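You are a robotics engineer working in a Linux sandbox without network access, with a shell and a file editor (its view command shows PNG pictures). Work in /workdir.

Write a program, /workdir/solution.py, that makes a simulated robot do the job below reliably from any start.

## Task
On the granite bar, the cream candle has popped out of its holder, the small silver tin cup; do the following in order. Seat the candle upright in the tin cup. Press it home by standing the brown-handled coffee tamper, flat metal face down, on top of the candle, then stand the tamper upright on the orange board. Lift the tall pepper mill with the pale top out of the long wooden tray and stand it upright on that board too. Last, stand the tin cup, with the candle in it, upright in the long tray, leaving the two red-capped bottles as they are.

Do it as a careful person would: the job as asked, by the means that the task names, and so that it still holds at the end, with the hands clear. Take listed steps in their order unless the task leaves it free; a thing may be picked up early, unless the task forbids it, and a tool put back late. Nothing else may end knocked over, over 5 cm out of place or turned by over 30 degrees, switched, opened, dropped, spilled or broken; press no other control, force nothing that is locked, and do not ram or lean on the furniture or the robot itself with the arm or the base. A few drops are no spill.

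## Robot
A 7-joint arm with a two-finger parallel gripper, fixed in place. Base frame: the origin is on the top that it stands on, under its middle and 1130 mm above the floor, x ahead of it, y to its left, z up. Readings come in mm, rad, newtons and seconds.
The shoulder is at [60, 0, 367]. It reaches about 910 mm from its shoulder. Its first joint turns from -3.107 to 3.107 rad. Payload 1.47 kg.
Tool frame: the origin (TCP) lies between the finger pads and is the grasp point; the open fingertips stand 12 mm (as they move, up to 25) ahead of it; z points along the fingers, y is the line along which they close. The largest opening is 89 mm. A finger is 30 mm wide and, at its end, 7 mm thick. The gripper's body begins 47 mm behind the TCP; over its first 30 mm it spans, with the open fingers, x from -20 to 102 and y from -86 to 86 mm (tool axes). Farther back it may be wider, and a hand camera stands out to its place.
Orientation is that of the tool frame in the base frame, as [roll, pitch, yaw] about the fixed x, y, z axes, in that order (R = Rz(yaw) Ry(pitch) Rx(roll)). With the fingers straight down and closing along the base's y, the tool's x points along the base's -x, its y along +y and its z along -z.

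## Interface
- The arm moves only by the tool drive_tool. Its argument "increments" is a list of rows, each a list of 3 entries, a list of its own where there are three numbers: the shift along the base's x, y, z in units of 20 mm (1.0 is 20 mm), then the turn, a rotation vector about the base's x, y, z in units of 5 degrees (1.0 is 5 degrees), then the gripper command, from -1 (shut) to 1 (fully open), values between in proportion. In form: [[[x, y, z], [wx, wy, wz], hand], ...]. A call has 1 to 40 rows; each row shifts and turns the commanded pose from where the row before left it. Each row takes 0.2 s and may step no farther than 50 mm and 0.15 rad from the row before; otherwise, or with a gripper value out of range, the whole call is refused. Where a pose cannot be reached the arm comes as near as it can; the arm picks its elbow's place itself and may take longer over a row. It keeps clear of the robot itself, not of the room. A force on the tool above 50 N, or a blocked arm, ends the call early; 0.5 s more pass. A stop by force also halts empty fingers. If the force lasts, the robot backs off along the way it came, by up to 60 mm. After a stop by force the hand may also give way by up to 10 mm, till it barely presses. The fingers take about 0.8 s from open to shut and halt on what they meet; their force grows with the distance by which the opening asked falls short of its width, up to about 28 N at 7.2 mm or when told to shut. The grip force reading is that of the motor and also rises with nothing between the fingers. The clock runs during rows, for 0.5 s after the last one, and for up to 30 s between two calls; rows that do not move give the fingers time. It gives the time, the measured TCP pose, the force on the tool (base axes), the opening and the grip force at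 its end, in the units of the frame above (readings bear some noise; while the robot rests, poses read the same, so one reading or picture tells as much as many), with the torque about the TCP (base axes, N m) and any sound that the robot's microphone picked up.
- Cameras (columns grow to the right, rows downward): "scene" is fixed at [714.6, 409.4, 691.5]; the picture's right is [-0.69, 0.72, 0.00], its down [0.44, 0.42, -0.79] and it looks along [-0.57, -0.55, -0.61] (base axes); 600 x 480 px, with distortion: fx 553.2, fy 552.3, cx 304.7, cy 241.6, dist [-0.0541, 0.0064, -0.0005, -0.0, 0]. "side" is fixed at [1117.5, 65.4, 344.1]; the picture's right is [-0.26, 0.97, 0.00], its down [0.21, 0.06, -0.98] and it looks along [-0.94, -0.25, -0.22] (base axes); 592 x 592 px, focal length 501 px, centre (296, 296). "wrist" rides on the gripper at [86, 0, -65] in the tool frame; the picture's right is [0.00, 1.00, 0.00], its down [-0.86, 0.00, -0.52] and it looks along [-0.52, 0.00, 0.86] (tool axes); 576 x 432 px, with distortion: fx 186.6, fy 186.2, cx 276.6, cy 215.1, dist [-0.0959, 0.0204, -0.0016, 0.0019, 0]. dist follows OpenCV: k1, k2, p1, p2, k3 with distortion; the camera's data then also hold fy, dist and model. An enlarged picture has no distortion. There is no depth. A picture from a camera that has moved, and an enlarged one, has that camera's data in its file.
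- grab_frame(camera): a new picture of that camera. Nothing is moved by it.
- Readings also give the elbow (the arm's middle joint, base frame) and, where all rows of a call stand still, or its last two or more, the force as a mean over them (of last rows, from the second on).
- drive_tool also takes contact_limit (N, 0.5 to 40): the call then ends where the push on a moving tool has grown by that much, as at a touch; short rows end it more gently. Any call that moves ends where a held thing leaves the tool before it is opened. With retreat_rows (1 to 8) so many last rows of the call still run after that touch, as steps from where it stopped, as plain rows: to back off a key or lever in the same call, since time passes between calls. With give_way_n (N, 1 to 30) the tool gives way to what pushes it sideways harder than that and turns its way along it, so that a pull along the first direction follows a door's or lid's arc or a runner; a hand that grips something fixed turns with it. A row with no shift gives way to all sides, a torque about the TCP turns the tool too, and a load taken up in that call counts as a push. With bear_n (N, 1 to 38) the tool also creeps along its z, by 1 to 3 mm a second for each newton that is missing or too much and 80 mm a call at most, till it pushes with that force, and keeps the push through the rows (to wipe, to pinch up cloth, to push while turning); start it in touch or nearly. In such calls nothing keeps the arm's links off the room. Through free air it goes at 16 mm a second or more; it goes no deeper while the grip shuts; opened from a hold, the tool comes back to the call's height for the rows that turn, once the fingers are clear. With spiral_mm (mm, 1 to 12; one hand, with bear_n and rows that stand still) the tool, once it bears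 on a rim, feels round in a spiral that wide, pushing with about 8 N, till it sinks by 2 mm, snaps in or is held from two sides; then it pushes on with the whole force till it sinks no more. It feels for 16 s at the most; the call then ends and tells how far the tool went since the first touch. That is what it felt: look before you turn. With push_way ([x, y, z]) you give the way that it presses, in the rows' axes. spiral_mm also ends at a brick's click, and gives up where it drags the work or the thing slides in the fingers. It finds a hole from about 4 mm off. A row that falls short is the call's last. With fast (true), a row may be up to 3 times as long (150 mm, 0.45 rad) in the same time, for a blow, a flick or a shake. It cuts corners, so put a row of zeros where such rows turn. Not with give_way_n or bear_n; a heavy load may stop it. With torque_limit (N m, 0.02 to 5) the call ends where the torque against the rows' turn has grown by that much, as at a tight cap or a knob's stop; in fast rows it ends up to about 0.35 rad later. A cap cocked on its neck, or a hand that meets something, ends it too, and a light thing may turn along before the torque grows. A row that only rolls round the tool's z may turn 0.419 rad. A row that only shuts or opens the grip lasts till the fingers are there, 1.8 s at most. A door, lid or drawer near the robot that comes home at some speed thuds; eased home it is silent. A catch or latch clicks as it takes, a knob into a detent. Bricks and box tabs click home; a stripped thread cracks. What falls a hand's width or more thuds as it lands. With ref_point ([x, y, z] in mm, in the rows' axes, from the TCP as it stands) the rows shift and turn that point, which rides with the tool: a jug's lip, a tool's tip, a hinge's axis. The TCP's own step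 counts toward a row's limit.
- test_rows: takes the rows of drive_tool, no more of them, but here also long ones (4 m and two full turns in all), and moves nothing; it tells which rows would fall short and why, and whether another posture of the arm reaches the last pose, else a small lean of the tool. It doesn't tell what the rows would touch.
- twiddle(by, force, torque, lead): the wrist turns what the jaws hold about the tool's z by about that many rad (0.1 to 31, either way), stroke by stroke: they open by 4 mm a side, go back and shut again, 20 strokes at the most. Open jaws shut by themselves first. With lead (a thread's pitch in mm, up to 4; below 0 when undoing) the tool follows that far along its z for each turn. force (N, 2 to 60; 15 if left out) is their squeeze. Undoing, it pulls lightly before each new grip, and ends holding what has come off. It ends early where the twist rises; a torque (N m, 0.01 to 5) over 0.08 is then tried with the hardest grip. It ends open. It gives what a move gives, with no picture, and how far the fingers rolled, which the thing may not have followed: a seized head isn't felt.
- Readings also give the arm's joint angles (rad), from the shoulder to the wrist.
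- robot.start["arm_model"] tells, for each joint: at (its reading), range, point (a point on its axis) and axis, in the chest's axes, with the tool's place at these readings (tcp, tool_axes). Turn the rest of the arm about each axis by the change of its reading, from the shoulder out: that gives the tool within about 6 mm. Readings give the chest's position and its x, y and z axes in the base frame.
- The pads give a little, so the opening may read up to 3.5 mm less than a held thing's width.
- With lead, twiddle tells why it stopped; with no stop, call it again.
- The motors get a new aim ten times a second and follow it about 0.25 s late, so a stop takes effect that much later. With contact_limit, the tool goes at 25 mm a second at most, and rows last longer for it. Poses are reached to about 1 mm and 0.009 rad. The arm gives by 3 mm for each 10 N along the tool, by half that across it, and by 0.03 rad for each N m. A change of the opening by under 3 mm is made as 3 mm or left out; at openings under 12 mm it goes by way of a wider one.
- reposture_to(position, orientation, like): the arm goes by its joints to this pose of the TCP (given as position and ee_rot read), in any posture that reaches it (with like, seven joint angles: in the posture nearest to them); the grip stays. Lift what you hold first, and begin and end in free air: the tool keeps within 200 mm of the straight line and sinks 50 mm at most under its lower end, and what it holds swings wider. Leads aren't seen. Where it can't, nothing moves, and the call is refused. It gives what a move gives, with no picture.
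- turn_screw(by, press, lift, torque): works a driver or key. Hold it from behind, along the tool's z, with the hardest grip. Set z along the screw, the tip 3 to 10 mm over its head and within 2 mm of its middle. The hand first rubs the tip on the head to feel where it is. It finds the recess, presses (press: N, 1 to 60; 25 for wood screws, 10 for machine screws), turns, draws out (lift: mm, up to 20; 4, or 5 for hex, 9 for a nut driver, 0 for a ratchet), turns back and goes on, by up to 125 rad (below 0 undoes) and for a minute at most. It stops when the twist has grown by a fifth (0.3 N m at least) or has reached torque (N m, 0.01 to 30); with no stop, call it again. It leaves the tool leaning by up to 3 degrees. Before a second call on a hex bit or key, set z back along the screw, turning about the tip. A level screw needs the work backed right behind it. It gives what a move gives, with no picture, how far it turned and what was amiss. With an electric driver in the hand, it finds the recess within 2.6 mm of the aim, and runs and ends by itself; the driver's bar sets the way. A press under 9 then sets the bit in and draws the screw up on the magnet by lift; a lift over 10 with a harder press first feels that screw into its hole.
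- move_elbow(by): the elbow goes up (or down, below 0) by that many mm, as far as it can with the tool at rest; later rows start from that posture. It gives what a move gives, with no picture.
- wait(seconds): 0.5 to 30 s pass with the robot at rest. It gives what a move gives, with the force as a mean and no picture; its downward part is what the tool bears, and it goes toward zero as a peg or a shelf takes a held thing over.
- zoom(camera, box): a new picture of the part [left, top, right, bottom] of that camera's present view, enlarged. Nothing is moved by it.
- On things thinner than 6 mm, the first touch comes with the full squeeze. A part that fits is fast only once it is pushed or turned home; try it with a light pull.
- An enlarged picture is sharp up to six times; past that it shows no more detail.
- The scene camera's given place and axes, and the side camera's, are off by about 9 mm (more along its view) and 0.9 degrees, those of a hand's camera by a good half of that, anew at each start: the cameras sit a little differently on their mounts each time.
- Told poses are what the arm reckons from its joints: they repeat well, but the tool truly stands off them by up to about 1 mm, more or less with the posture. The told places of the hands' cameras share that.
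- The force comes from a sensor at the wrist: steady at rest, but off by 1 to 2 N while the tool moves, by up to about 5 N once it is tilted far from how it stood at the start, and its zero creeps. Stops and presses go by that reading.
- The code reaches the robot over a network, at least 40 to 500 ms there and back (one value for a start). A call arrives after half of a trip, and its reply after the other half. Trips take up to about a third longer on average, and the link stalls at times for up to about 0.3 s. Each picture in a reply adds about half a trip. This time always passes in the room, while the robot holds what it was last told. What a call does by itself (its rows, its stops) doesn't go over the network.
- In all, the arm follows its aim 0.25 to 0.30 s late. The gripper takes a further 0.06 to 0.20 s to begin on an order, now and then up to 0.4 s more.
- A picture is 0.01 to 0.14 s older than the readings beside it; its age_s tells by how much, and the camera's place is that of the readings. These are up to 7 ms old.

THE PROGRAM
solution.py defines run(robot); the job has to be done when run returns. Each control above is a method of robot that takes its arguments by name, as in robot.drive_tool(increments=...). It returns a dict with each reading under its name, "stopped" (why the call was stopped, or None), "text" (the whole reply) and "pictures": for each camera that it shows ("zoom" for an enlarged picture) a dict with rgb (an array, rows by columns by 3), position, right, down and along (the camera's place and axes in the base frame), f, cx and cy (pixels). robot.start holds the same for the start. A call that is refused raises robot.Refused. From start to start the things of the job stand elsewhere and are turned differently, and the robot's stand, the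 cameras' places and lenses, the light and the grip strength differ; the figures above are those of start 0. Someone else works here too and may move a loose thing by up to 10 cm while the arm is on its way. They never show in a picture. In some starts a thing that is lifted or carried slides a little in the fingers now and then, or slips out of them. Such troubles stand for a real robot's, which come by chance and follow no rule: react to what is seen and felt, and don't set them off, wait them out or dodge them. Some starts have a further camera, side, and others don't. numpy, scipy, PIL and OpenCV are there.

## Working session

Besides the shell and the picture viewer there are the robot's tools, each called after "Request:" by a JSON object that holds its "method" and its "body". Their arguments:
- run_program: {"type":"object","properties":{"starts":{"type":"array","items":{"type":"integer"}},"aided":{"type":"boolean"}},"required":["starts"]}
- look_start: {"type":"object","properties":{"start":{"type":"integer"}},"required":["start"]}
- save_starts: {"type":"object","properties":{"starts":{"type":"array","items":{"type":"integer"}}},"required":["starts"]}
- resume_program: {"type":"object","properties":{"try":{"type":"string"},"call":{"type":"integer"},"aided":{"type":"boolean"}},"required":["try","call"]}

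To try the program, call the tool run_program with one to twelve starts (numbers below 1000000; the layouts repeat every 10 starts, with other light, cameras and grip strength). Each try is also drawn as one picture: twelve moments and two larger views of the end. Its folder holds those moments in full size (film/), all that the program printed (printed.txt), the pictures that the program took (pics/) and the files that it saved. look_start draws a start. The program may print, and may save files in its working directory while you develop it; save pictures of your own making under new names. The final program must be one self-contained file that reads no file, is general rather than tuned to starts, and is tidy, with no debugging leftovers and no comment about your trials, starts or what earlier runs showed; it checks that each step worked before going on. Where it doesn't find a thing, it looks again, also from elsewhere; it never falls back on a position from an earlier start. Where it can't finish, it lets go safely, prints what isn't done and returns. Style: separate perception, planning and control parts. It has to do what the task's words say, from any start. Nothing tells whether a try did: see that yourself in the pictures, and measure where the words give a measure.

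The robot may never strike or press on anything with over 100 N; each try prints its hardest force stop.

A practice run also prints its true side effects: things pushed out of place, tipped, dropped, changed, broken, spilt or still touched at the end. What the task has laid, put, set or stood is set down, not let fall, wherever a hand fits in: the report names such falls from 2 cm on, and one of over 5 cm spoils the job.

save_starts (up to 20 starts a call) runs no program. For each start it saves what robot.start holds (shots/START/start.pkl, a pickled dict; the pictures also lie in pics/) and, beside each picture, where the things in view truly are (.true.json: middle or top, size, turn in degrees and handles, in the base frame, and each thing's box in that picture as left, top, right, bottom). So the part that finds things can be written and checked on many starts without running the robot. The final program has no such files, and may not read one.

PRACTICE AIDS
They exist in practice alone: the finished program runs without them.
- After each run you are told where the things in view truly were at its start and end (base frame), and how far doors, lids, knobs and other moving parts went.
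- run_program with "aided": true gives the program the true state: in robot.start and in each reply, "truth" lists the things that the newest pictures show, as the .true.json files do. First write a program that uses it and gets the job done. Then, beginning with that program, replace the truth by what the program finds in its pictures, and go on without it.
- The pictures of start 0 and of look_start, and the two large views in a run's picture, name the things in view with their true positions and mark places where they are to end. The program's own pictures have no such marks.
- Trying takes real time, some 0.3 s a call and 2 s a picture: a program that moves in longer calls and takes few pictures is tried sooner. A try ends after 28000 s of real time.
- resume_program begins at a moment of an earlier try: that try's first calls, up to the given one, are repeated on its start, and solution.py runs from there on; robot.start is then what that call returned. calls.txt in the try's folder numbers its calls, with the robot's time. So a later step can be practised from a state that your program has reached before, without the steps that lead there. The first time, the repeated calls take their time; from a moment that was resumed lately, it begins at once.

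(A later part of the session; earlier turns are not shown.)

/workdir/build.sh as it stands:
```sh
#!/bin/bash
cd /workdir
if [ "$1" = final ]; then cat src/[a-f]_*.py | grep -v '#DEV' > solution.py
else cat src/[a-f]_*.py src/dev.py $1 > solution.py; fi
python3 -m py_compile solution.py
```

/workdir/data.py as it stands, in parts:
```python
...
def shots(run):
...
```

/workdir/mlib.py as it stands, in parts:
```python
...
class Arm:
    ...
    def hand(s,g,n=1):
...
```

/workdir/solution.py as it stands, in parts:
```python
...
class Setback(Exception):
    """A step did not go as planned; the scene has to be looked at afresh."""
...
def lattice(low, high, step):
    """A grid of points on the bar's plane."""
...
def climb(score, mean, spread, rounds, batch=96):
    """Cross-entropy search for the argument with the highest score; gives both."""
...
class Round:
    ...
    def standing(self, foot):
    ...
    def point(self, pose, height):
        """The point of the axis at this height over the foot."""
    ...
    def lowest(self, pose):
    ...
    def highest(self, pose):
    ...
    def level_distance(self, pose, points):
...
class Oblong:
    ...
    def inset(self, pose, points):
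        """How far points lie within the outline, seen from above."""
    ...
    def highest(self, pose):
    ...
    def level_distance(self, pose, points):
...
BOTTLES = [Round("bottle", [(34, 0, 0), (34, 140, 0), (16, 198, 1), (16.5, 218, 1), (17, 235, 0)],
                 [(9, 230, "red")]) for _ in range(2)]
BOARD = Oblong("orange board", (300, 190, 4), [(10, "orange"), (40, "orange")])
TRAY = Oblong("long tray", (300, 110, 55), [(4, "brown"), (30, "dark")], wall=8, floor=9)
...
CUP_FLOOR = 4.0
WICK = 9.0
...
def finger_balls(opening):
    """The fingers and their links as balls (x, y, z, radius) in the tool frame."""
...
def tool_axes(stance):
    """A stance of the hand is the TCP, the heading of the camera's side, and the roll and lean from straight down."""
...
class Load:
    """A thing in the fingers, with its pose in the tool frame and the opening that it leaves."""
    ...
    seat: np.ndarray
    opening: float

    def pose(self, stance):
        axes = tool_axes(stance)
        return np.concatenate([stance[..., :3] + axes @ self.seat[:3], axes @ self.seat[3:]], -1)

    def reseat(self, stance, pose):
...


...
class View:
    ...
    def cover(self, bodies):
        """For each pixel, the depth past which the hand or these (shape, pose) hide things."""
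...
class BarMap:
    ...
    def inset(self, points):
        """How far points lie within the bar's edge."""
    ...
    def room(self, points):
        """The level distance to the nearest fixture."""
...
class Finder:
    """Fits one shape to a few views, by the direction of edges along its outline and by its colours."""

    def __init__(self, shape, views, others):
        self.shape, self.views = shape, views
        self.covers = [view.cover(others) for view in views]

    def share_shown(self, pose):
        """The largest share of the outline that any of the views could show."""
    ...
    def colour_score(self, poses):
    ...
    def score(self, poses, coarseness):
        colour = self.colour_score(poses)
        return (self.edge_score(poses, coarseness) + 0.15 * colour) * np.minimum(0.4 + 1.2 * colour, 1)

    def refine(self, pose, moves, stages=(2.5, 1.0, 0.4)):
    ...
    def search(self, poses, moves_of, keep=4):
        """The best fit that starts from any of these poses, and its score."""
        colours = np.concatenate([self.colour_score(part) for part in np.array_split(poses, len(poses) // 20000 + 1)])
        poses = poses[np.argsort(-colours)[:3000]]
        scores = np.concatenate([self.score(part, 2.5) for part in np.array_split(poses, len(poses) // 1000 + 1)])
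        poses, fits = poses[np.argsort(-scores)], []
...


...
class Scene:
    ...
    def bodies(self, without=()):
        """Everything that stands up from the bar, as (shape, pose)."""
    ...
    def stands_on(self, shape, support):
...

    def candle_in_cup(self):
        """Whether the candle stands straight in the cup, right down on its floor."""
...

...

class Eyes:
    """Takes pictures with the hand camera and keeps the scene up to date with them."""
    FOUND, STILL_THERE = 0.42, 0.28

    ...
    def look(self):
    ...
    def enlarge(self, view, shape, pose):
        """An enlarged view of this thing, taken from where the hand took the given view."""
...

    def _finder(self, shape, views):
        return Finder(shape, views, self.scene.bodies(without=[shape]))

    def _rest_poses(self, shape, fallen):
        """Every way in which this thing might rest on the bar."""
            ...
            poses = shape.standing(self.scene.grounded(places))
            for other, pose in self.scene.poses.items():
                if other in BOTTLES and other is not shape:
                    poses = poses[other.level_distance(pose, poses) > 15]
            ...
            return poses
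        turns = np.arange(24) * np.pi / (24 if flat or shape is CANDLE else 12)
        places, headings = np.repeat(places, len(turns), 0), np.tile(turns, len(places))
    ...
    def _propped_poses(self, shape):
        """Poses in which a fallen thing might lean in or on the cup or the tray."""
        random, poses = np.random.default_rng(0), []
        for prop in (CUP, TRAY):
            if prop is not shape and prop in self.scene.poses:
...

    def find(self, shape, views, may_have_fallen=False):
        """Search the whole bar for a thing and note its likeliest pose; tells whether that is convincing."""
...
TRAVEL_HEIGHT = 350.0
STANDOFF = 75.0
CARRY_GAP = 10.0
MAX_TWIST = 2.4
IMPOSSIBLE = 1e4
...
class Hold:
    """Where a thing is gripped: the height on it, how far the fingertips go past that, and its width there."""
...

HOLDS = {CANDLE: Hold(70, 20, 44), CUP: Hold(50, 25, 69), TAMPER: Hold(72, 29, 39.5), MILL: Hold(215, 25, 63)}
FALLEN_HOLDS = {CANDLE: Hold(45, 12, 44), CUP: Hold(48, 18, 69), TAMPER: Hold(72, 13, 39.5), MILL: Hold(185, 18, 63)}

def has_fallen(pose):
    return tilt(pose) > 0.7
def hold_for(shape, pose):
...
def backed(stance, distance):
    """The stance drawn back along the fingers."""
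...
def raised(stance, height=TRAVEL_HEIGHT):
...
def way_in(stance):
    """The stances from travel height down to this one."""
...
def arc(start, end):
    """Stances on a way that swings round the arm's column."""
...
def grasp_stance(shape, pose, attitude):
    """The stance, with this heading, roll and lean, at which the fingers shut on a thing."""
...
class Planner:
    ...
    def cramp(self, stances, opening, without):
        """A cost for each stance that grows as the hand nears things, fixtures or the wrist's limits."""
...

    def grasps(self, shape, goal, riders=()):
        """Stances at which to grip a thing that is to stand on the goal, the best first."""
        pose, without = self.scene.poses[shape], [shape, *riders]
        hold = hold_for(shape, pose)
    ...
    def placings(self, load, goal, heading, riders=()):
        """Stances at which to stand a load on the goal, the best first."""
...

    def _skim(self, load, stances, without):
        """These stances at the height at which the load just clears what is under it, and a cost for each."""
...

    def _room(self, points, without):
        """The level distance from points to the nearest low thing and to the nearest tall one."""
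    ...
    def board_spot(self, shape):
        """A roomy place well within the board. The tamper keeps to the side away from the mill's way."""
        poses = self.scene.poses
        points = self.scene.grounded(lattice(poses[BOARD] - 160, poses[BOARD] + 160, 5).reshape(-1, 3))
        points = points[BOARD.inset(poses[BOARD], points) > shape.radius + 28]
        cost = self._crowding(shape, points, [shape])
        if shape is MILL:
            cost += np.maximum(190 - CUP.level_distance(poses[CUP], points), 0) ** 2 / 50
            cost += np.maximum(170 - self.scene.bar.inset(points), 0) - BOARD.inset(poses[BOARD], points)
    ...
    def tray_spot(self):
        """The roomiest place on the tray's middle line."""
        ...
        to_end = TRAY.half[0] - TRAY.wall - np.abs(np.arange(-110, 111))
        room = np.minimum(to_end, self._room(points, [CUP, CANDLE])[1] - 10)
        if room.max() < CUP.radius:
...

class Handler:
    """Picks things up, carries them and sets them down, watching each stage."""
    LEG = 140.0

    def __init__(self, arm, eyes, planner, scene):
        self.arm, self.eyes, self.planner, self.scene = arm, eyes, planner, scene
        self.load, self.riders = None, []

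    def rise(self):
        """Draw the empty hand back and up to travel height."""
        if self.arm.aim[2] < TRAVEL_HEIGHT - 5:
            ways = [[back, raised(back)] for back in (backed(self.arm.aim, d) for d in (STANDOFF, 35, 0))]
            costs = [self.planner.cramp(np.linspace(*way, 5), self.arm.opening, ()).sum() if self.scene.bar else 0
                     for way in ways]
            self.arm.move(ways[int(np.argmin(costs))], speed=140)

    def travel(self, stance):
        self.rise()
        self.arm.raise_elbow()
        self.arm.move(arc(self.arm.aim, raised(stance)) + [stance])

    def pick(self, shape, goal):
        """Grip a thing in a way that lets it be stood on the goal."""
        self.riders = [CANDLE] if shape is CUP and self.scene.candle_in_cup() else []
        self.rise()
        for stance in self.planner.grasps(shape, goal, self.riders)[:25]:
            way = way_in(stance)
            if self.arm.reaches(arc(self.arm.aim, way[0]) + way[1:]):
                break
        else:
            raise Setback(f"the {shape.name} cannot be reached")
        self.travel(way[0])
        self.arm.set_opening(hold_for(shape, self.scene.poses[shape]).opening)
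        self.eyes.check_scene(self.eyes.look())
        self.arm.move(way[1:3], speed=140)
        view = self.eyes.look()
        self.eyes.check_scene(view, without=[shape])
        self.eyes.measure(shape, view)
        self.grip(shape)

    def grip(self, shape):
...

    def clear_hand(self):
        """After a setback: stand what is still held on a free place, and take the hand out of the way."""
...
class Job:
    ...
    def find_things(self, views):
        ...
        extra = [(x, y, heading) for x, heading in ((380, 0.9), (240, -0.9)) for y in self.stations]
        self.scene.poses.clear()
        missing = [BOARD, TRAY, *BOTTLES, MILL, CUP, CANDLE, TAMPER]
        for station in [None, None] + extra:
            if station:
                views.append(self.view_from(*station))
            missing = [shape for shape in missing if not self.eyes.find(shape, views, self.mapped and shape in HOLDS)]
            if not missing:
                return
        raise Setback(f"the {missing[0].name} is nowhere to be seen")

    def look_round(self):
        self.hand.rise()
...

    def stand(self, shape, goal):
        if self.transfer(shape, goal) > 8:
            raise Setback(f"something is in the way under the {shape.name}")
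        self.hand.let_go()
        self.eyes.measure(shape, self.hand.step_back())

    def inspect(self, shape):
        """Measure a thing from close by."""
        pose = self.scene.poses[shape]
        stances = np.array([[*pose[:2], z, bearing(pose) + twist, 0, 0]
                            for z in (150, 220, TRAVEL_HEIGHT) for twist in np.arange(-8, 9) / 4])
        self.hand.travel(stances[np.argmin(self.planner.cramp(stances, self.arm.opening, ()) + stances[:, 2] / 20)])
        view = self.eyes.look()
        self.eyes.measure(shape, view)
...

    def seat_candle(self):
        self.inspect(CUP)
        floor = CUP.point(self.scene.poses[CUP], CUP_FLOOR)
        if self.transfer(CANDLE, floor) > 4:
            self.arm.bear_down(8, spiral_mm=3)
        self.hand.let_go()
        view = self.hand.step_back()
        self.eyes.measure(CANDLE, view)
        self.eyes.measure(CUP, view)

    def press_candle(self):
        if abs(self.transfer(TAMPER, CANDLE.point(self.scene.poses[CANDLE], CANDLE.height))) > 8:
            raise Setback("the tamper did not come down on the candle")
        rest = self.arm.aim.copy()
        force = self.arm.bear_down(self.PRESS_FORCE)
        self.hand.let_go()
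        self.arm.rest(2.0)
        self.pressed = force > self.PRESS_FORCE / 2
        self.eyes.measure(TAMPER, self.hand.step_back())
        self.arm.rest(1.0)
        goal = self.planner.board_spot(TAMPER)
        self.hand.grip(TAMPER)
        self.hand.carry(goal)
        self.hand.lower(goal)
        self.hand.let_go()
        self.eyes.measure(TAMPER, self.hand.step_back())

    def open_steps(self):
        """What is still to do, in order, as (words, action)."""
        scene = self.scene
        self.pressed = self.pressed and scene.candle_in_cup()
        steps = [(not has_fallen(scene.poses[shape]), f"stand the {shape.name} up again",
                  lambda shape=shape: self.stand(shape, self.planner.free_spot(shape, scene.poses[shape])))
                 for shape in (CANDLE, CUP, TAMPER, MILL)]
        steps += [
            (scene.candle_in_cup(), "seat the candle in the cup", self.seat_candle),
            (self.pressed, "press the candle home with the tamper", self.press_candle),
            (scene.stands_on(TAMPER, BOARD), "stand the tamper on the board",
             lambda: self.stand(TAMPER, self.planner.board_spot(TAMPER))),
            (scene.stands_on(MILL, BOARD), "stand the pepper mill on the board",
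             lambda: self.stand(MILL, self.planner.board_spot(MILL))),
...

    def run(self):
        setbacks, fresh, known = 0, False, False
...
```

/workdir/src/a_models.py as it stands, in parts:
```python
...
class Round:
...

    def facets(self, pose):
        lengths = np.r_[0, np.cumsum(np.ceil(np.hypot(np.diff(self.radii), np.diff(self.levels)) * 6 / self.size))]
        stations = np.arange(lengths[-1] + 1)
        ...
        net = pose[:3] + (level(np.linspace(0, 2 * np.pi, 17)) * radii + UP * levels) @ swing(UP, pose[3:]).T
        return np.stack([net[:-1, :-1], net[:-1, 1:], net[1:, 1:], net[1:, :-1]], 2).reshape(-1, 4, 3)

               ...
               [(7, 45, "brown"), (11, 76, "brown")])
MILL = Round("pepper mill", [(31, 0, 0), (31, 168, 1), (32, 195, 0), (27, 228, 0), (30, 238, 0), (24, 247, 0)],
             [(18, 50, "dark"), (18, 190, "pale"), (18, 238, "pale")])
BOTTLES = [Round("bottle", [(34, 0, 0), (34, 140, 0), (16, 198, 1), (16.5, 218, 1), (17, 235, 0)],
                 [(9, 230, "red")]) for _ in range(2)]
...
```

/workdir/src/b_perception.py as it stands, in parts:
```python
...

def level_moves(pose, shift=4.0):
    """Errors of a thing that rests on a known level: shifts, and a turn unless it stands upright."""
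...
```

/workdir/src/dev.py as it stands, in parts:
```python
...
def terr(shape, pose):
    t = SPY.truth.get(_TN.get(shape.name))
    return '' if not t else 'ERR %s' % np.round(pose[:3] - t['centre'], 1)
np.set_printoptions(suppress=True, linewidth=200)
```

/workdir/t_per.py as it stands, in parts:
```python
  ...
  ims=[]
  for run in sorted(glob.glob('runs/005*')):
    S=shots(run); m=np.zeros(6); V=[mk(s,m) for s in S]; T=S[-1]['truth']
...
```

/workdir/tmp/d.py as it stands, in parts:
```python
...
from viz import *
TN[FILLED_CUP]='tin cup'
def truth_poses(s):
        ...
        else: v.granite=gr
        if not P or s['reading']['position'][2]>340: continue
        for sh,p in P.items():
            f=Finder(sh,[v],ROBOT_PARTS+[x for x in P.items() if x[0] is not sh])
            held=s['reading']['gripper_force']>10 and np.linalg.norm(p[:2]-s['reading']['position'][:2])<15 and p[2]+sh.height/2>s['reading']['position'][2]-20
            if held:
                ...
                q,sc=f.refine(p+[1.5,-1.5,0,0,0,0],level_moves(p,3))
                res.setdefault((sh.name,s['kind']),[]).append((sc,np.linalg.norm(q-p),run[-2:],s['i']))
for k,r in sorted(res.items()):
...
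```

View /workdir/tmp/a.png

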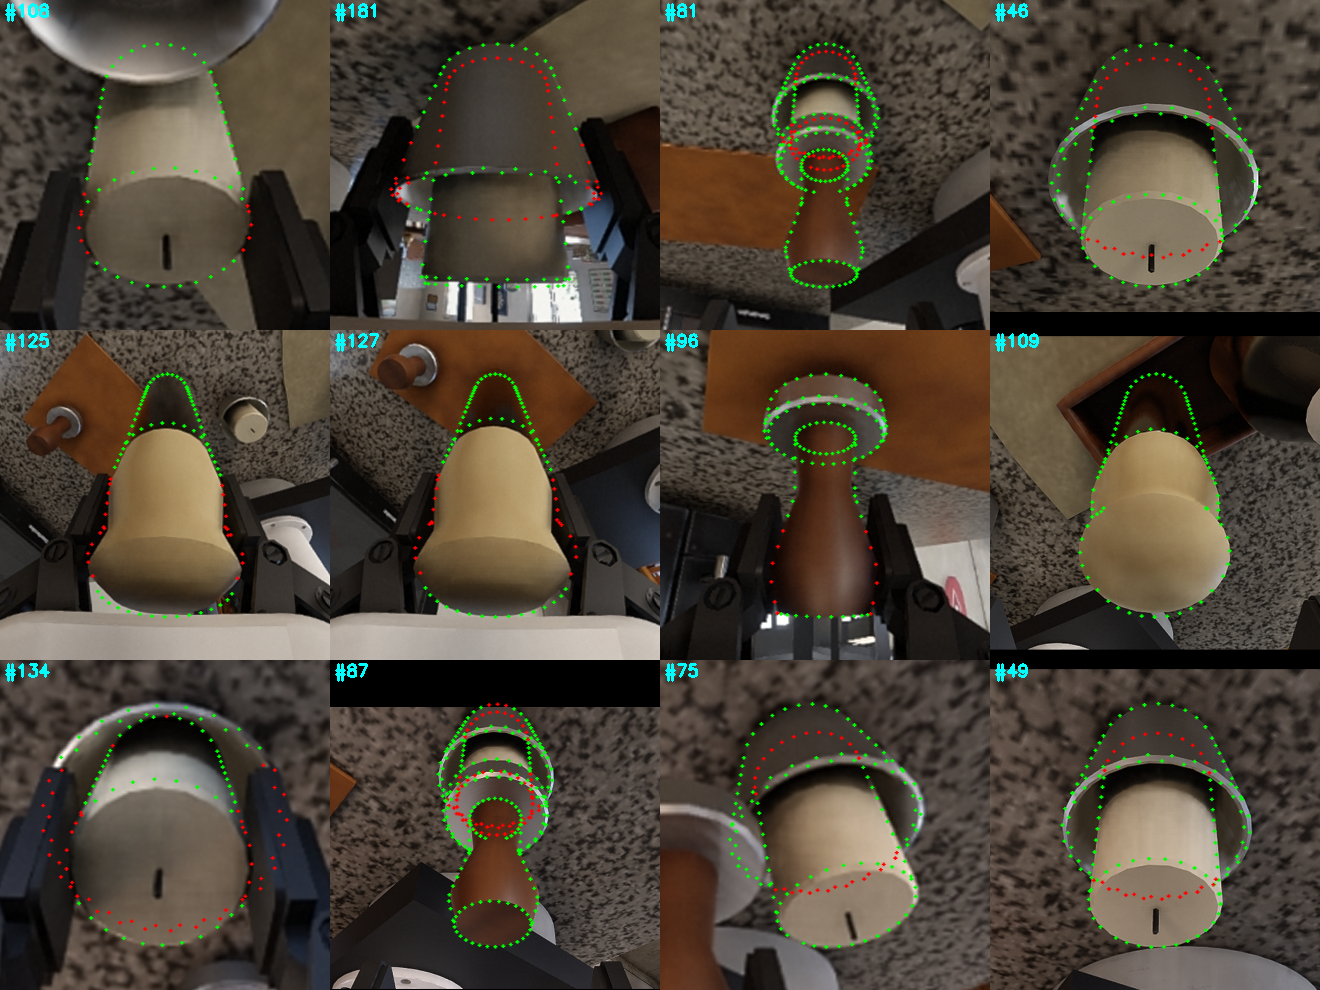

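```bash
cd /workdir && cat > tmp/e.py <<'E'
import sys; sys.path.insert(0,'.')
from viz import *
data=[]
run='runs/007_start9'; m=mount_of(run)
for s in shots(run):
    if 105<s['i']<134 and (s['kind']=='zoom' or s['reading']['gripper_force']>10): data.append((mk(s,m),tpose(s,MILL)))
for run in sorted(glob.glob('runs/005*')):
    S=shots(run); m=np.zeros(6); V=[mk(s,m) for s in S]; calibrate([V[i] for i in (0,2,4,6,8)],m); V[13].settle(); data.append((V[13],tpose(S[13],MILL)))
print(len(data))
prof=np.array([(31,0,0),(31,172,1),(32,195,0),(27,228,0),(30,238,0),(22,247,0)],float)
def sc(prof,c):
    sh=Round('m',prof); return np.mean([Finder(sh,[v],[]).edge_score(p[None],c)[0] for v,p in data])
best=sc(prof,.6); print(best)
for it in range(8):
    for i in range(6):
        for j in range(2):
            if j==1 and i in(0,5): continue
            for d in (.5,-.5,1.5,-1.5):
                q=prof.copy(); q[i,j]+=d*(1+j); s=sc(q,.6)
                if s>best+1e-4: best,prof=s,q
print(best,prof)
E
python3 tmp/e.py
```

```text
13
0.5316441000402955
0.6627350478439638 [[ 29.5   0.    0. ]
 [ 30.  169.    1. ]
 [ 32.  198.    0. ]
 [ 31.  223.    0. ]
 [ 30.5 238.    0. ]
 [ 21.  247.    0. ]]
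```

```bash
cd /workdir && sed -i 's/^prof=.*/prof=np.array([(29.5,0,0),(30,170,1),(32,195,0),(30,216,0),(26.5,229,0),(30.5,238,0),(21,247,0)],float)/; s/for i in range(6)/for i in range(7)/; s/i in(0,5)/i in(0,6)/' tmp/e.py && python3 tmp/e.py
```

```text
13
0.6163300840272838
0.6674388632248657 [[ 29.5   0.    0. ]
 [ 30.  169.    1. ]
 [ 32.  198.    0. ]
 [ 30.5 209.    0. ]
 [ 30.5 228.    0. ]
 [ 30.5 238.    0. ]
 [ 20.  247.    0. ]]
```

```bash
cd /workdir && cat > ed.py <<'E'
def sub(p,old,new,end=None):
    s=open(p).read()
    if end=='EOF': old=s[s.index(old):]
    elif end: old=s[s.index(old):s.index(end,s.index(old))]
    assert s.count(old)==1,(s.count(old),old)
    open(p,'w').write(s.replace(old,new))
A,B,C,D,E,F=['src/'+n+'.py' for n in 'a_models b_perception c_eyes d_planning e_control f_job'.split()]
E
python3 - <<'X'
from ed import *
sub(A,'MILL = Round(','''MILL = Round("pepper mill", [(30, 0, 0), (30, 169, 1), (32, 197, 0), (30, 214, 0), (27.5, 228, 0), (30.5, 238, 0),
                             (20.5, 247, 0)], [(18, 50, "dark"), (18, 190, "pale"), (18, 238, "pale")])
''','BOTTLES =')
s=open('tmp/d.py').read()
s=s.replace("res={}","res={}\nFinder.score=Finder.edge_score; rng=np.random.default_rng(0)")
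s=s.replace("if not P or s['reading']['position'][2]>340: continue","if not P: continue")
s=s.replace("res.setdefault((sh.name,s['kind']),[])","res.setdefault((sh.name,'false'),[]).append((-f.refine(p+np.r_[level(rng.uniform(0,7))*rng.uniform(25,100),0,0,0],level_moves(p,3))[1],0,run[-2:],s['i']))\n                res.setdefault((sh.name,s['kind']+str(s['reading']['position'][2]>340)),[])")
open('tmp/d.py','w').write(s)
X
python3 tmp/d.py
```

```text
('candle', 'false') 68 score [-0.46 -0.21 -0.11] err [0. 0. 0.] ('t0', 97) ('t0', 4)
('candle', 'held') 23 score [0.49 0.54 0.71] err [ 0.5  4.4 24. ] ('t7', 107) ('t7', 107)
('candle', 'wristFalse') 20 score [0.53 0.58 0.74] err [0.8 1.6 2.7] ('t3', 79) ('t3', 79)
('candle', 'wristTrue') 39 score [0.57 0.65 0.77] err [1.1 1.8 3.1] ('t3', 9) ('t7', 15)
('candle', 'zoomFalse') 9 score [0.6  0.64 0.76] err [0.6 0.9 1.3] ('t3', 49) ('t7', 101)
('cup with the candle', 'false') 77 score [-0.33 -0.18 -0.07] err [0. 0. 0.] ('t3', 130) ('t0', 44)
('cup with the candle', 'held') 12 score [0.28 0.29 0.29] err [1.2 4.7 9.5] ('t9', 214) ('t3', 134)
('cup with the candle', 'wristFalse') 29 score [0.5  0.55 0.62] err [0.9 2.3 2.9] ('t9', 108) ('t9', 117)
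('cup with the candle', 'wristTrue') 25 score [0.41 0.48 0.59] err [2.1 3.9 4.9] ('t0', 121) ('t3', 114)
('cup with the candle', 'zoomFalse') 23 score [0.59 0.65 0.72] err [0.7 1.  1.3] ('t9', 109) ('t9', 46)
('pepper mill', 'false') 47 score [-0.35 -0.26 -0.15] err [0. 0. 0.] ('t9', 158) ('t0', 4)
('pepper mill', 'held') 5 score [0.44 0.46 0.54] err [ 0.5  6.5 10.5] ('t9', 125) ('t9', 127)
('pepper mill', 'wristFalse') 2 score [0.64 0.65 0.69] err [0.6 0.7 0.7] ('t9', 131) ('t9', 108)
('pepper mill', 'wristTrue') 43 score [0.5  0.58 0.64] err [1.  1.8 3.5] ('t0', 158) ('t0', 158)
('pepper mill', 'zoomFalse') 2 score [0.7  0.71 0.72] err [0.4 0.4 0.4] ('t9', 132) ('t9', 132)
('tamper', 'false') 59 score [-0.2  -0.13 -0.06] err [0. 0. 0.] ('t3', 87) ('t0', 4)
('tamper', 'held') 25 score [0.48 0.51 0.57] err [0.5 1.  1.5] ('t9', 70) ('t3', 94)
('tamper', 'wristFalse') 13 score [0.54 0.58 0.65] err [0.7 1.3 1.4] ('t0', 123) ('t9', 127)
('tamper', 'wristTrue') 41 score [0.43 0.5  0.65] err [1.1 2.6 3.2] ('t0', 26) ('t9', 187)
('tamper', 'zoomFalse') 5 score [0.58 0.6  0.65] err [0.4 0.6 0.6] ('t0', 124) ('t9', 132)
('tin cup', 'false') 81 score [-0.24 -0.2  -0.11] err [0. 0. 0.] ('t0', 6) ('t0', 4)
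('tin cup', 'wristFalse') 34 score [0.57 0.61 0.68] err [0.6 1.2 2.3] ('t0', 39) ('t7', 68)
('tin cup', 'wristTrue') 38 score [0.49 0.53 0.59] err [2.4 3.7 4. ] ('t0', 8) ('t0', 6)
('tin cup', 'zoomFalse') 9 score [0.66 0.7  0.77] err [0.6 1.  1.1] ('t3', 49) ('t0', 20)
```

```bash
cd /workdir && python3 - <<'X'
from ed import *
sub(A,'''    def facets(self, pose):
        lengths''','''    def _net(self, angles, spacing):
        """Points of the surface in the thing's own frame, ring over ring."""
        counts = np.r_[0, np.cumsum(np.ceil(np.hypot(np.diff(self.radii), np.diff(self.levels)) / spacing))]
        radii, levels = (np.interp(np.arange(counts[-1] + 1), counts, v)[:, None, None] for v in (self.radii, self.levels))
        return level(angles) * radii + UP * levels

    def near_side(self, pose, eye):
        return pose[:3] + self._net(np.linspace(-0.9, 0.9, 13), 0.7) @ self._frames(pose[None], eye)[0][0]

    def facets(self, pose):
        net = pose[:3] + self._net(np.linspace(0, 2 * np.pi, 17), self.size / 6) @ swing(UP, pose[3:]).T
''',"        return np.stack([net[:-1, :-1]")
sub(B,'''def level_moves(''','''def track_slide(shape, before, now):
    """How far a held thing has slid down between two (view, expected pose), and how well they then agree."""
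    drops, patterns = np.arange(-4, 35, 0.5), []
    for (view, pose), shifts in ((before, np.zeros(1)), (now, drops)):
        pixels = view.project(shape.near_side(pose, view.eye) - shifts[:, None, None, None] * UP)[0]
        if not patterns:
            weights = np.sqrt(np.linalg.norm(np.gradient(pixels[0], axis=0), axis=-1)).reshape(-1, 1)
        field = lookup(view.edges(1.5), pixels.reshape(len(shifts), -1, 2))
        patterns.append(unit(((field - field.mean(1, keepdims=True)) * weights).reshape(len(shifts), -1)))
    agreement = patterns[1] @ patterns[0][0]
    return drops[agreement.argmax()], agreement.max()


def level_moves(''')
X
cat > tmp/e.py <<'E'
import sys; sys.path.insert(0,'.')
from viz import *
for run in sorted(glob.glob('runs/00[67]*')):
    m=mount_of(run); last=None
    for s in shots(run):
        r=s['reading']; w=r['grip_width']
        if r['gripper_force']<10 or w<20: last=None; continue
        sh=min((CANDLE,44),(TAMPER,39),(MILL,63),(FILLED_CUP,69),key=lambda x:abs(x[1]-w))[0]
        p=tpose(s,CUP)+[0,0,12,0,0,0] if sh is FILLED_CUP else tpose(s,sh)
        R=Rotation.from_euler('xyz',r['ee_rot']).as_matrix(); v=mk(s,m)
        if last:
            e=np.r_[R@last[2][:3]+r['position'],R@last[2][3:]]
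            d,a=track_slide(sh,last[:2],(v,e)); print(f"{run[-1]}#{s['i']} {sh.name[:4]} {d:.1f}/{e[2]-p[2]:.0f} {a:.2f}",end=' | ')
        last=(v,p,np.r_[(p[:3]-r['position'])@R,p[3:]@R])
E
python3 tmp/e.py
```

```text
9#39 cand 0.0/-0 0.90 | 9#62 tamp 0.0/-1 0.88 | 9#64 tamp 0.0/-0 0.84 | 9#66 tamp 0.0/0 0.71 | 9#70 tamp 0.0/0 0.84 | 9#74 tamp 0.0/-0 0.84 | 0#39 cand -0.5/0 0.81 | 0#66 cand 0.0/0 0.90 | 0#69 cand -0.5/-0 0.70 | 0#72 cand 0.5/1 0.71 | 0#108 cand 1.0/1 0.84 | 0#131 tamp 0.0/-0 0.81 | 0#135 tamp 0.0/-0 0.59 | 0#169 cand -1.0/-1 0.32 | 0#176 cand -1.5/-7 0.26 | 3#39 cand 0.5/-0 0.88 | 3#43 cand -0.5/0 0.91 | 3#67 tamp -0.5/-1 0.93 | 3#69 tamp 0.5/0 0.83 | 3#71 tamp 0.0/0 0.90 | 3#75 tamp 0.0/-0 0.86 | 3#79 tamp -0.5/-0 0.89 | 3#95 tamp 0.0/0 0.98 | 3#99 tamp 0.0/-1 0.90 | 3#102 tamp 0.0/-0 0.79 | 3#138 cand 4.5/-0 0.46 | 3#140 cand -4.0/-0 0.79 | 3#145 cand -4.0/-3 0.66 | 3#147 cand 0.5/0 0.95 | 3#149 cand -1.0/-0 0.98 | 7#42 cand -0.5/-0 0.75 | 7#68 cand 0.5/0 0.95 | 7#71 cand 18.0/-0 0.72 | 7#75 cand -1.0/-0 0.90 | 7#108 cand 0.0/-0 0.98 | 7#112 cand 26.0/0 0.38 | 7#114 cand -0.5/-0 0.98 | 7#152 cand 2.0/2 0.48 | 7#154 cand 0.0/-0 0.99 | 7#177 tamp 0.0/0 0.86 | 7#179 tamp 4.0/5 0.76 | 7#180 tamp 0.0/0 0.96 | 7#184 tamp -0.5/1 0.92 | 7#186 tamp 2.0/0 0.93 | 7#190 tamp -0.5/-0 0.92 | 7#192 tamp -1.0/-1 0.94 | 7#196 tamp 1.0/1 0.93 | 9#39 cand 0.0/0 0.88 | 9#62 tamp 0.0/1 0.78 | 9#64 tamp 0.0/-0 0.76 | 9#66 tamp 0.5/-0 0.71 | 9#70 tamp 0.0/0 0.85 | 9#74 tamp 0.0/0 0.81 | 9#94 tamp 0.5/0 0.71 | 9#96 tamp -0.5/0 0.72 | 9#121 pepp 0.0/1 0.81 | 9#123 pepp 0.0/-1 0.79 | 9#125 pepp 0.0/-0 0.74 | 9#127 pepp -0.5/0 0.73 | 9#148 cup  0.5/0 0.75 | 9#178 cup  0.0/0 0.96 | 9#181 cup  0.5/-0 0.87 | 9#213 cup  0.5/0 0.81 | 9#214 cup  0.0/0 0.96 | 9#217 cup  0.0/-0 0.88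 | 9#251 cup  0.0/1 0.78 | 9#252 cup  0.0/0 0.92 | 9#257 cup  0.0/-1 0.71 | 9#261 cup  0.0/0 0.77 | 9#264 cup  0.0/-0 0.70 | 9#267 cup  -0.5/-0 0.38 | 9#269 cup  8.5/-0 0.10 | 
```

```bash
cd /workdir && python3 - <<'X'
from ed import *
sub(B,'def track_slide(','''def track_slide(shape, before, now, others):
    """How far a held thing has slid down between two (view, expected pose), and how well the two then agree."""
    def pattern(view, pose, drops):
        points = shape.near_side(pose, view.eye).reshape(-1, 3) - drops[:, None, None] * UP
        pixels, depth = view.project(points)
        field = lookup(view.edges(1.5), pixels)
        shown = lookup(cv2.erode(view.cover(others), np.ones((11, 11))), pixels) > depth
        return field - field.mean(1, keepdims=True), shown

    drops = np.arange(-4, 35, 0.5)
    (old, shown), (new, still_shown) = pattern(*before, np.zeros(1)), pattern(*now, drops)
    view, pose = before
    spacing = np.linalg.norm(np.gradient(view.project(shape.near_side(pose, view.eye))[0], axis=0), axis=-1)
    weights = (np.sqrt(spacing.ravel()) * (shown & still_shown))[..., None]
    old, new = (unit((field * weights).reshape(len(drops), -1)) for field in (old, new))
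    agreement = (old * new).sum(1) - 0.003 * np.abs(drops)
    return drops[agreement.argmax()], agreement.max()


''','def level_moves(')
sub(B,'''    """Fits one shape to a few views, by the direction of edges along its outline and by its colours."""

    def __init__(self, shape, views, others):
        self.shape, self.views = shape, views
''','''    """Fits one shape to a few views, by the direction of edges along its outline and, if asked, by its colours."""

    def __init__(self, shape, views, others, by_colour):
        self.shape, self.views, self.by_colour = shape, views, by_colour
''')
sub(B,'''        colour = self.colour_score(poses)
        return (self.edge_score(poses, coarseness) + 0.15 * colour) * np.minimum(0.4 + 1.2 * colour, 1)
''','''        edges = self.edge_score(poses, coarseness)
        if not self.by_colour:
            return edges
        colour = self.colour_score(poses)
        return (edges + 0.15 * colour) * np.minimum(0.4 + 1.2 * colour, 1)
''')
sub(B,'''        colours = np.concatenate([self.colour_score(part) for part in np.array_split(poses, len(poses) // 20000 + 1)])
        poses = poses[np.argsort(-colours)[:3000]]
''','''        if self.by_colour:
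            colours = [self.colour_score(part) for part in np.array_split(poses, len(poses) // 20000 + 1)]
            poses = poses[np.argsort(-np.concatenate(colours))[:3000]]
''')

sub(C,'    def candle_in_cup(self):','''
''','class Eyes:')
sub(C,'FOUND, STILL_THERE = 0.42, 0.28','FOUND, STILL_THERE = 0.42, 0.3')
sub(C,'''    def _finder(self, shape, views):
        return Finder(shape, views, self.scene.bodies(without=[shape]))
''','''    def _finder(self, shape, views, by_colour=False):
        return Finder(shape, views, self.scene.bodies(without=[shape]), by_colour)
''')
sub(C,'''            for other, pose in self.scene.poses.items():
                if other in BOTTLES''','''            for bottle in BOTTLES:
                if bottle is not shape and bottle in self.scene.poses:
                    poses = poses[bottle.level_distance(self.scene.poses[bottle], poses) > 15]
            on_candle = poses + np.r_[UP * FILLED_CUP.height, 0, 0, 0]
            return np.vstack([poses, on_candle]) if shape is TAMPER else poses
''','        turns = np.arange(24)')
sub(C,'for prop in (CUP, TRAY):','for prop in (CUP, FILLED_CUP, TRAY):')
sub(C,'    def find(self, shape','''    def find(self, shape, views, may_have_fallen):
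        """Search the whole bar for a thing; tells whether it was found."""
        finder = self._finder(shape, views, by_colour=True)
        pose, score = finder.search(self._rest_poses(shape, fallen=False), level_moves)
        dlog("find", shape.name, pose, score, terr(shape, pose))  #DEV
        if may_have_fallen:
            for poses, moves_of, doubt in ((self._rest_poses(shape, fallen=True), level_moves, 0.03),
                                           (self._propped_poses(shape), free_moves, 0.12)):
                if score < 0.58:
                    other, better = finder.search(poses, moves_of, keep=6)
                    dlog("    or", other, better, terr(shape, other))  #DEV
                    if better - doubt > score:
                        pose, score = other, better - doubt
        if score > self.FOUND:
            self.scene.poses[shape] = pose
        return score > self.FOUND

    def find_cup_and_candle(self, views, may_have_fallen):
        """Find the two as one thing, else each by itself; tells whether that worked."""
        poses = self.scene.poses
        if CUP not in poses and CANDLE not in poses and self.find(FILLED_CUP, views, may_have_fallen):
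            filled = poses.pop(FILLED_CUP)
            bare = np.r_[FILLED_CUP.point(filled, CUP.height / 2), filled[3:]]
            scores = [self._finder(shape, views).refine(pose, level_moves(pose))[1]
                      for shape, pose in ((FILLED_CUP, filled), (CUP, bare))]
            dlog("   filled/bare", scores)  #DEV
            if scores[0] > scores[1] - 0.06:
                poses[FILLED_CUP] = filled
        return FILLED_CUP in poses or all([shape in poses or self.find(shape, views, may_have_fallen)
                                           for shape in (CANDLE, CUP)])

    def find_all(self, views, may_have_fallen):
        """Search for all things whose places aren't known; gives the names of those that don't show."""
        missing = [shape.name for shape in (BOARD, TRAY, *BOTTLES, MILL, TAMPER) if shape not in self.scene.poses
                   and not self.find(shape, views, may_have_fallen and shape in (MILL, TAMPER))]
        return missing + ([] if self.find_cup_and_candle(views, may_have_fallen) else ["cup or the candle"])

    def _refit(self, finder):
        """Where a thing is now, provided that this is close to where it was."""
        known = self.scene.poses[finder.shape]
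        pose, score = finder.refine(known, level_moves(known, 3))
        dlog("  refit", finder.shape.name, score, np.linalg.norm(pose[:3] - known[:3]), terr(finder.shape, pose))  #DEV
        if score < 0.5:
            shifts = lattice((-36, -36), (37, 37), 3).reshape(-1, 3)
            other, better = finder.search(known + np.c_[shifts, 0 * shifts], level_moves, keep=2)
            if better > score + 0.12:
                pose, score = other, better
        if score < self.STILL_THERE or np.linalg.norm(pose[:3] - known[:3]) > 9:
            raise Setback(f"the {finder.shape.name} is not where it was")
        return pose

    def measure(self, shape, view):
        """Measure a thing closely, in an enlarged picture."""
        close = self.enlarge(view, shape, self.scene.poses[shape])
        self.scene.poses[shape] = self._refit(self._finder(shape, [close]))

    def check_scene(self, view, without=()):
        """Make sure that all that this view shows well is still where it was."""
        for shape, known in self.scene.poses.items():
            if shape not in without and np.linalg.norm((known[:3] - view.eye)[:2]) < 1.3 * (view.eye[2] - known[2]):
                finder = self._finder(shape, [view])
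                if finder.share_shown(known) > 0.55:
                    self._refit(finder)

    def watch_load(self, load, view):
        """Compare a held thing with its last picture and note how it sits now; gives how far it slid down."""
        stance, slide = self.arm.stance, 0.0
        pose = load.pose(stance)
        if load.last_seen:
            drop, agreement = track_slide(load.shape, load.last_seen, (view, pose), self.scene.bodies([load.shape]))
            dlog("load", load.shape.name, drop, agreement, terr(load.shape, pose))  #DEV
            if agreement < self.STILL_THERE:
                load.last_seen = None
                raise Setback(f"the {load.shape.name} has shifted in the fingers")
            slide = drop * (abs(drop) > 1.2)
            load.reseat(stance, pose - np.r_[UP * slide, 0, 0, 0])
        load.last_seen = view, load.pose(stance)
        return slide
''','EOF')
sub(A,'''    opening: float

    def pose''','''    opening: float
    last_seen: tuple = None

    def pose''')

sub(D,'CARRY_GAP = 10.0','CARRY_GAP = 12.0')
sub(D,'HOLDS = {CANDLE','''HOLDS = {CANDLE: Hold(70, 20, 44), CUP: Hold(50, 25, 69), FILLED_CUP: Hold(50, 25, 69),
         TAMPER: Hold(72, 29, 39.5), MILL: Hold(215, 25, 63)}
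FALLEN_HOLDS = {CANDLE: Hold(45, 12, 44), CUP: Hold(48, 18, 69), FILLED_CUP: Hold(48, 18, 69),
                TAMPER: Hold(72, 13, 39.5), MILL: Hold(185, 18, 63)}


''','def has_fallen')
s=open(D).read()
s=s.replace(', riders=()','').replace(', *riders]',']').replace('poses[CUP], points','poses[FILLED_CUP], points').replace('190 - CUP.','190 - FILLED_CUP.').replace('[CUP, CANDLE]','[FILLED_CUP]').replace("        poses = self.scene.poses\n        points = points[(np.abs(BOARD.inset(poses[BOARD], points)) > shape.radius + 5)\n                        & (TRAY.inset(poses[TRAY], points) < 0)]","        points = points[np.abs(BOARD.inset(self.scene.poses[BOARD], points)) > shape.radius + 5]")
open(D,'w').write(s)
sub(D,'    def _skim(','''    def _skim(self, load, stances):
        """These stances at the height at which load and fingers just clear what is under them, and a cost for each."""
        held = load.shape.balls(load.seat)
        balls = np.vstack([held, finger_balls(load.opening)])
        centres = stances[..., None, :3] + balls[:, :3] @ np.swapaxes(tool_axes(stances), -1, -2)
        bottoms = centres[..., 2] - balls[:, 3]
        bottoms[..., :len(held)] = load.shape.lowest(load.pose(stances))[..., None]
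        floors = np.full(bottoms.shape, BOARD.height + CARRY_GAP)
        cost = (np.maximum(70 - self.scene.bar.inset(centres[..., 0, :]), 0) / 30) ** 2
        cost += (np.maximum(60 + load.shape.radius - self.scene.bar.room(centres[..., 0, :]), 0) / 4) ** 2
        for shape, pose in self.scene.bodies([load.shape]):
            gaps = shape.level_distance(pose, centres) - balls[:, 3]
            top = shape.highest(pose) + WICK
            floors = np.where(gaps < 8, np.maximum(floors, top + CARRY_GAP), floors)
            cost += (np.clip(30 - gaps[..., :len(held)].min(-1), 0, 30) / 15) ** 2
        lift = (floors - bottoms).max(-1)
        return stances + lift[..., None] * np.r_[UP, 0, 0, 0], cost + ((bottoms[..., 0] + lift) / 40) ** 2

    def carry_legs(self, load, start, end):
        """A low way for a load to over a stance, round things rather than over them, as level and upright legs."""
        def ways(bends, count):
            knots = np.repeat(np.linspace(start, end, 4)[None], len(bends), 0)
            knots[:, 1:3, [0, 1, 3]] += bends.reshape(-1, 2, 3) * [1, 1, 0.004]
            shares = np.linspace(0, 3, 3 * count + 1)
            return np.maximum(1 - np.abs(shares[:, None] - np.arange(4)), 0) @ knots

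        def strides(stances):
            return np.linalg.norm(np.diff(stances, axis=-2) * [1, 1, 0, 50, 150, 150], axis=-1)

        def merit(bends):
            stances, cost = self._skim(load, ways(bends, 8))
            cost = 1 + cost + np.minimum(self.cramp(stances, load.opening, [load.shape]), 300)
            steps = strides(stances)
            return -((cost[:, 1:] + cost[:, :-1]) * steps).sum(1) - 0.01 * np.square(steps).sum(1)

        span = np.linalg.norm((end - start)[:2])
        bends = climb(merit, np.zeros(6), 0.25 * span, rounds=7, batch=64)[0] if span > 30 else np.zeros(6)
        way = self._skim(load, ways(bends[None], 2 + int(strides(ways(bends[None], 1)).max() // 10))[0])[0]
        if self.cramp(way, load.opening, [load.shape]).max() > 3 * IMPOSSIBLE:
            raise Setback(f"there is no clear way for the {load.shape.name}")
        legs, last = [], start
        for flat in np.split(way, np.flatnonzero(np.abs(np.diff(way[:, 2])) > 6) + 1):
            if legs and flat[0, 2] < last[2]:
                last = raised(flat[0], last[2])
                legs[-1] = np.vstack([legs[-1], last])
            legs.append([np.r_[last[:2], flat[0, 2], last[3:]]])
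            legs += np.array_split(flat, 1 + int(strides(flat).sum() // LEG))
            last = flat[-1]
        return legs

''','    def _room(')
sub(D,'MAX_TWIST = 2.4','LEG = 140.0\nMAX_TWIST = 2.4')

sub(E,'class Handler:','''class Handler:
    """Picks things up, carries them and sets them down, watching each stage."""
    MAX_SLIDE = 9.0

    def __init__(self, arm, eyes, planner, scene):
        self.arm, self.eyes, self.planner, self.scene = arm, eyes, planner, scene
        self.load = None

    def rise(self):
        """Draw the empty hand back and up to travel height."""
        if self.arm.aim[2] < TRAVEL_HEIGHT - 5:
            ways = [[back, raised(back)] for back in (backed(self.arm.aim, d) for d in (STANDOFF, 35, 0))]
            costs = [self.planner.cramp(np.linspace(*way, 5), self.arm.opening, ()).sum() if self.scene.bar else 0
                     for way in ways]
            self.arm.move(ways[int(np.argmin(costs))], speed=140)

    def travel(self, stance):
        self.rise()
        self.arm.raise_elbow()
        self.arm.move(arc(self.arm.aim, raised(stance)) + [stance])

    def pick(self, shape, goal):
        """Grip a thing in a way that lets it be stood on the goal."""
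        self.rise()
        for stance in self.planner.grasps(shape, goal)[:25]:
            way = way_in(stance)
            if self.arm.reaches(arc(self.arm.aim, way[0]) + way[1:]):
                break
        else:
            raise Setback(f"the {shape.name} cannot be reached")
        self.travel(way[0])
        self.arm.set_opening(hold_for(shape, self.scene.poses[shape]).opening)
        self.eyes.check_scene(self.eyes.look())
        self.arm.move(way[1:3], speed=140)
        view = self.eyes.look()
        self.eyes.check_scene(view, without=[shape])
        self.eyes.measure(shape, view)
        self.grip(shape)

    def grip(self, shape):
        """From just before a thing, close in on it and shut the fingers."""
        pose = self.scene.poses[shape]
        hold = hold_for(shape, pose)
        self.arm.move(way_in(grasp_stance(shape, pose, self.arm.aim[3:]))[2:], speed=25, contact_limit=6)
        self.arm.set_opening(0)
        if abs(self.arm.opening - hold.width) > 8:
            self.arm.set_opening(hold.opening)
            raise Setback(f"the fingers did not shut on the {shape.name}")
        self.load = Load(shape, pose, self.arm.opening)
        self.load.reseat(self.arm.stance, pose)
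        self.load.seat[[1, 4]] = 0
        self.load.seat[3:] = unit(self.load.seat[3:])
        self.eyes.watch_load(self.load, self.eyes.look())

    def holds(self):
        return self.load is not None and self.arm.opening > 20

    def _note_load(self):
        if not self.holds():
            raise Setback(f"the {self.load.shape.name} slipped out of the fingers")
        self.scene.poses[self.load.shape] = self.load.pose(self.arm.stance)

    def carry(self, goal, watchful=True):
        """Bring the load to just over the goal, with a look at it and its surroundings after each leg."""
        load, slid = self.load, 0.0
        for leg in self.planner.carry_legs(load, self.arm.aim, self._placing(goal)):
            self.arm.move(leg + np.r_[UP * slid, 0, 0, 0], speed=70)
            self._note_load()
            view = self.eyes.look()
            slid += self.eyes.watch_load(load, view)
            if watchful:
                if slid > self.MAX_SLIDE:
                    raise Setback(f"the {load.shape.name} slid in the fingers")
                self.eyes.check_scene(view, without=[load.shape])

    def _placing(self, goal):
        for stance in self.planner.placings(self.load, goal, self.arm.aim[3])[:12]:
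            over = [raised(s, s[2] + 60) for s in (self.arm.aim, stance)]
            if self.arm.reaches(over[:1] + arc(*over) + way_in(stance)[::-1]):
                return stance
        raise Setback(f"the place for the {self.load.shape.name} cannot be reached")

    def load_height(self):
        self._note_load()
        return self.load.shape.lowest(self.scene.poses[self.load.shape])

    def lower(self, goal):
        """Lower the load straight down until it stands; gives how far over the goal it came to rest."""
        down = self.arm.aim.copy()
        down[2] += goal[2] - self.load_height() - 20
        if not self.arm.touch(down, speed=12, force=4):
            raise Setback(f"nothing was felt under the {self.load.shape.name}")
        return self.load_height() - goal[2]

    def let_go(self):
        self._note_load()
        self.arm.set_opening(self.load.opening + (10 if self.load.opening > 66 else 20))
        self.load = None

    def leave(self, shape, goal):
        """Let go, draw the fingers off, and see that this thing stands on the goal."""
        self.let_go()
        self.scene.poses[shape] = shape.standing(goal)
        self.arm.move([backed(self.arm.aim, STANDOFF + 10)], speed=70)

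    def clear_hand(self):
        """After a setback: stand what is still held on a free place, and take the hand out of the way."""
        if self.holds():
            goal = self.planner.free_spot(self.load.shape, self.load.pose(self.arm.stance))
            try:
                self.carry(goal, watchful=False)
            except Setback as setback:
                print(f"Setting it down where it is: {setback}")
            if self.holds():
                self.lower(goal * [1, 1, 0])
                self.let_go()
        self.load = None
        self.rise()
''','EOF')
sub(E,'''    def leave(self, shape, goal):''','''    def step_back(self, shape, goal):
        """Draw the open fingers off a thing, and see that it stands on the goal."""
        self.scene.poses[shape] = shape.standing(goal)
        self.arm.move([backed(self.arm.aim, STANDOFF + 10)], speed=70)
        self.eyes.measure(shape, self.eyes.look())

''','    def clear_hand')

sub(F,'        self.scene.poses.clear()','''        self.scene.poses.clear()
        for station in [None] + extra:
            if station:
                views.append(self.view_from(*station))
            missing = self.eyes.find_all(views, may_have_fallen=self.mapped)
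            if not missing:
                return
        raise Setback(f"the {missing[0]} is nowhere to be seen")

''','    def look_round')
sub(F,'    def stand(self','''    def stand(self, shape, goal):
        self.hand.pick(shape, goal)
        self.put_down(goal)

    def put_down(self, goal):
        shape = self.hand.load.shape
        self.hand.carry(goal)
        if self.hand.lower(goal) > 20:
            raise Setback(f"something is in the way under the {shape.name}")
        self.hand.let_go()
        self.hand.step_back(shape, goal)

''','    def inspect')
sub(F,'''        view = self.eyes.look()
        self.eyes.measure(shape, view)
        return view
''','''        self.eyes.measure(shape, self.eyes.look())
''')
sub(F,'    def seat_candle','''    def seat_candle(self):
        poses = self.scene.poses
        self.inspect(CUP)
        floor = CUP.point(poses[CUP], CUP_FLOOR)
        proud = self.transfer(CANDLE, floor)
        if proud > 35:
            raise Setback("the candle came down on the cup's rim")
        if proud > 4:
            self.arm.bear_down(8, spiral_mm=3)
        self.hand.let_go()
        del poses[CANDLE]
        self.hand.step_back(FILLED_CUP, CUP.point(poses.pop(CUP), 0))

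    def press_candle(self):
        self.inspect(FILLED_CUP)
        top = FILLED_CUP.point(self.scene.poses[FILLED_CUP], FILLED_CUP.height)
        if not -8 < self.transfer(TAMPER, top) < 30:
            raise Setback("the tamper did not come down on the candle")
        force = self.arm.bear_down(self.PRESS_FORCE)
        dlog("pressed", force, self.hand.load_height() - top[2])  #DEV
        self.hand.let_go()
        self.hand.step_back(TAMPER, top)
        self.pressed = force > self.PRESS_FORCE / 2
        self.hand.grip(TAMPER)
        self.put_down(self.planner.board_spot(TAMPER))

    def open_steps(self):
        """What is still to do, in order, as (words, action)."""
        scene, planner = self.scene, self.planner
        seated = FILLED_CUP in scene.poses
        self.pressed = self.pressed and seated and not has_fallen(scene.poses[FILLED_CUP])
        steps = [(not has_fallen(scene.poses[shape]), f"stand the {shape.name} up again",
                  lambda shape=shape: self.stand(shape, planner.free_spot(shape, scene.poses[shape])))
                 for shape in HOLDS if shape in scene.poses]
        steps += [
            (seated, "seat the candle in the cup", self.seat_candle),
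            (self.pressed, "press the candle home with the tamper", self.press_candle),
            (scene.stands_on(TAMPER, BOARD), "stand the tamper on the board",
             lambda: self.stand(TAMPER, planner.board_spot(TAMPER))),
            (scene.stands_on(MILL, BOARD), "stand the pepper mill on the board",
             lambda: self.stand(MILL, planner.board_spot(MILL))),
            (seated and scene.stands_on(FILLED_CUP, TRAY), "stand the cup in the tray",
             lambda: self.stand(FILLED_CUP, planner.tray_spot()))]
        return [(words, action) for done, words, action in steps if not done]

''','    def run(self)')
sub('src/dev.py',"    return '' if not t else","    if shape is FILLED_CUP: t = SPY.truth.get('tin cup'); pose = FILLED_CUP.point(pose, 25.3)\n    return '' if not t else")
X
./build.sh; grep -n "riders\|candle_in_cup\|seated_candle\|carry_way" solution.py
```

```text
(no output)
```

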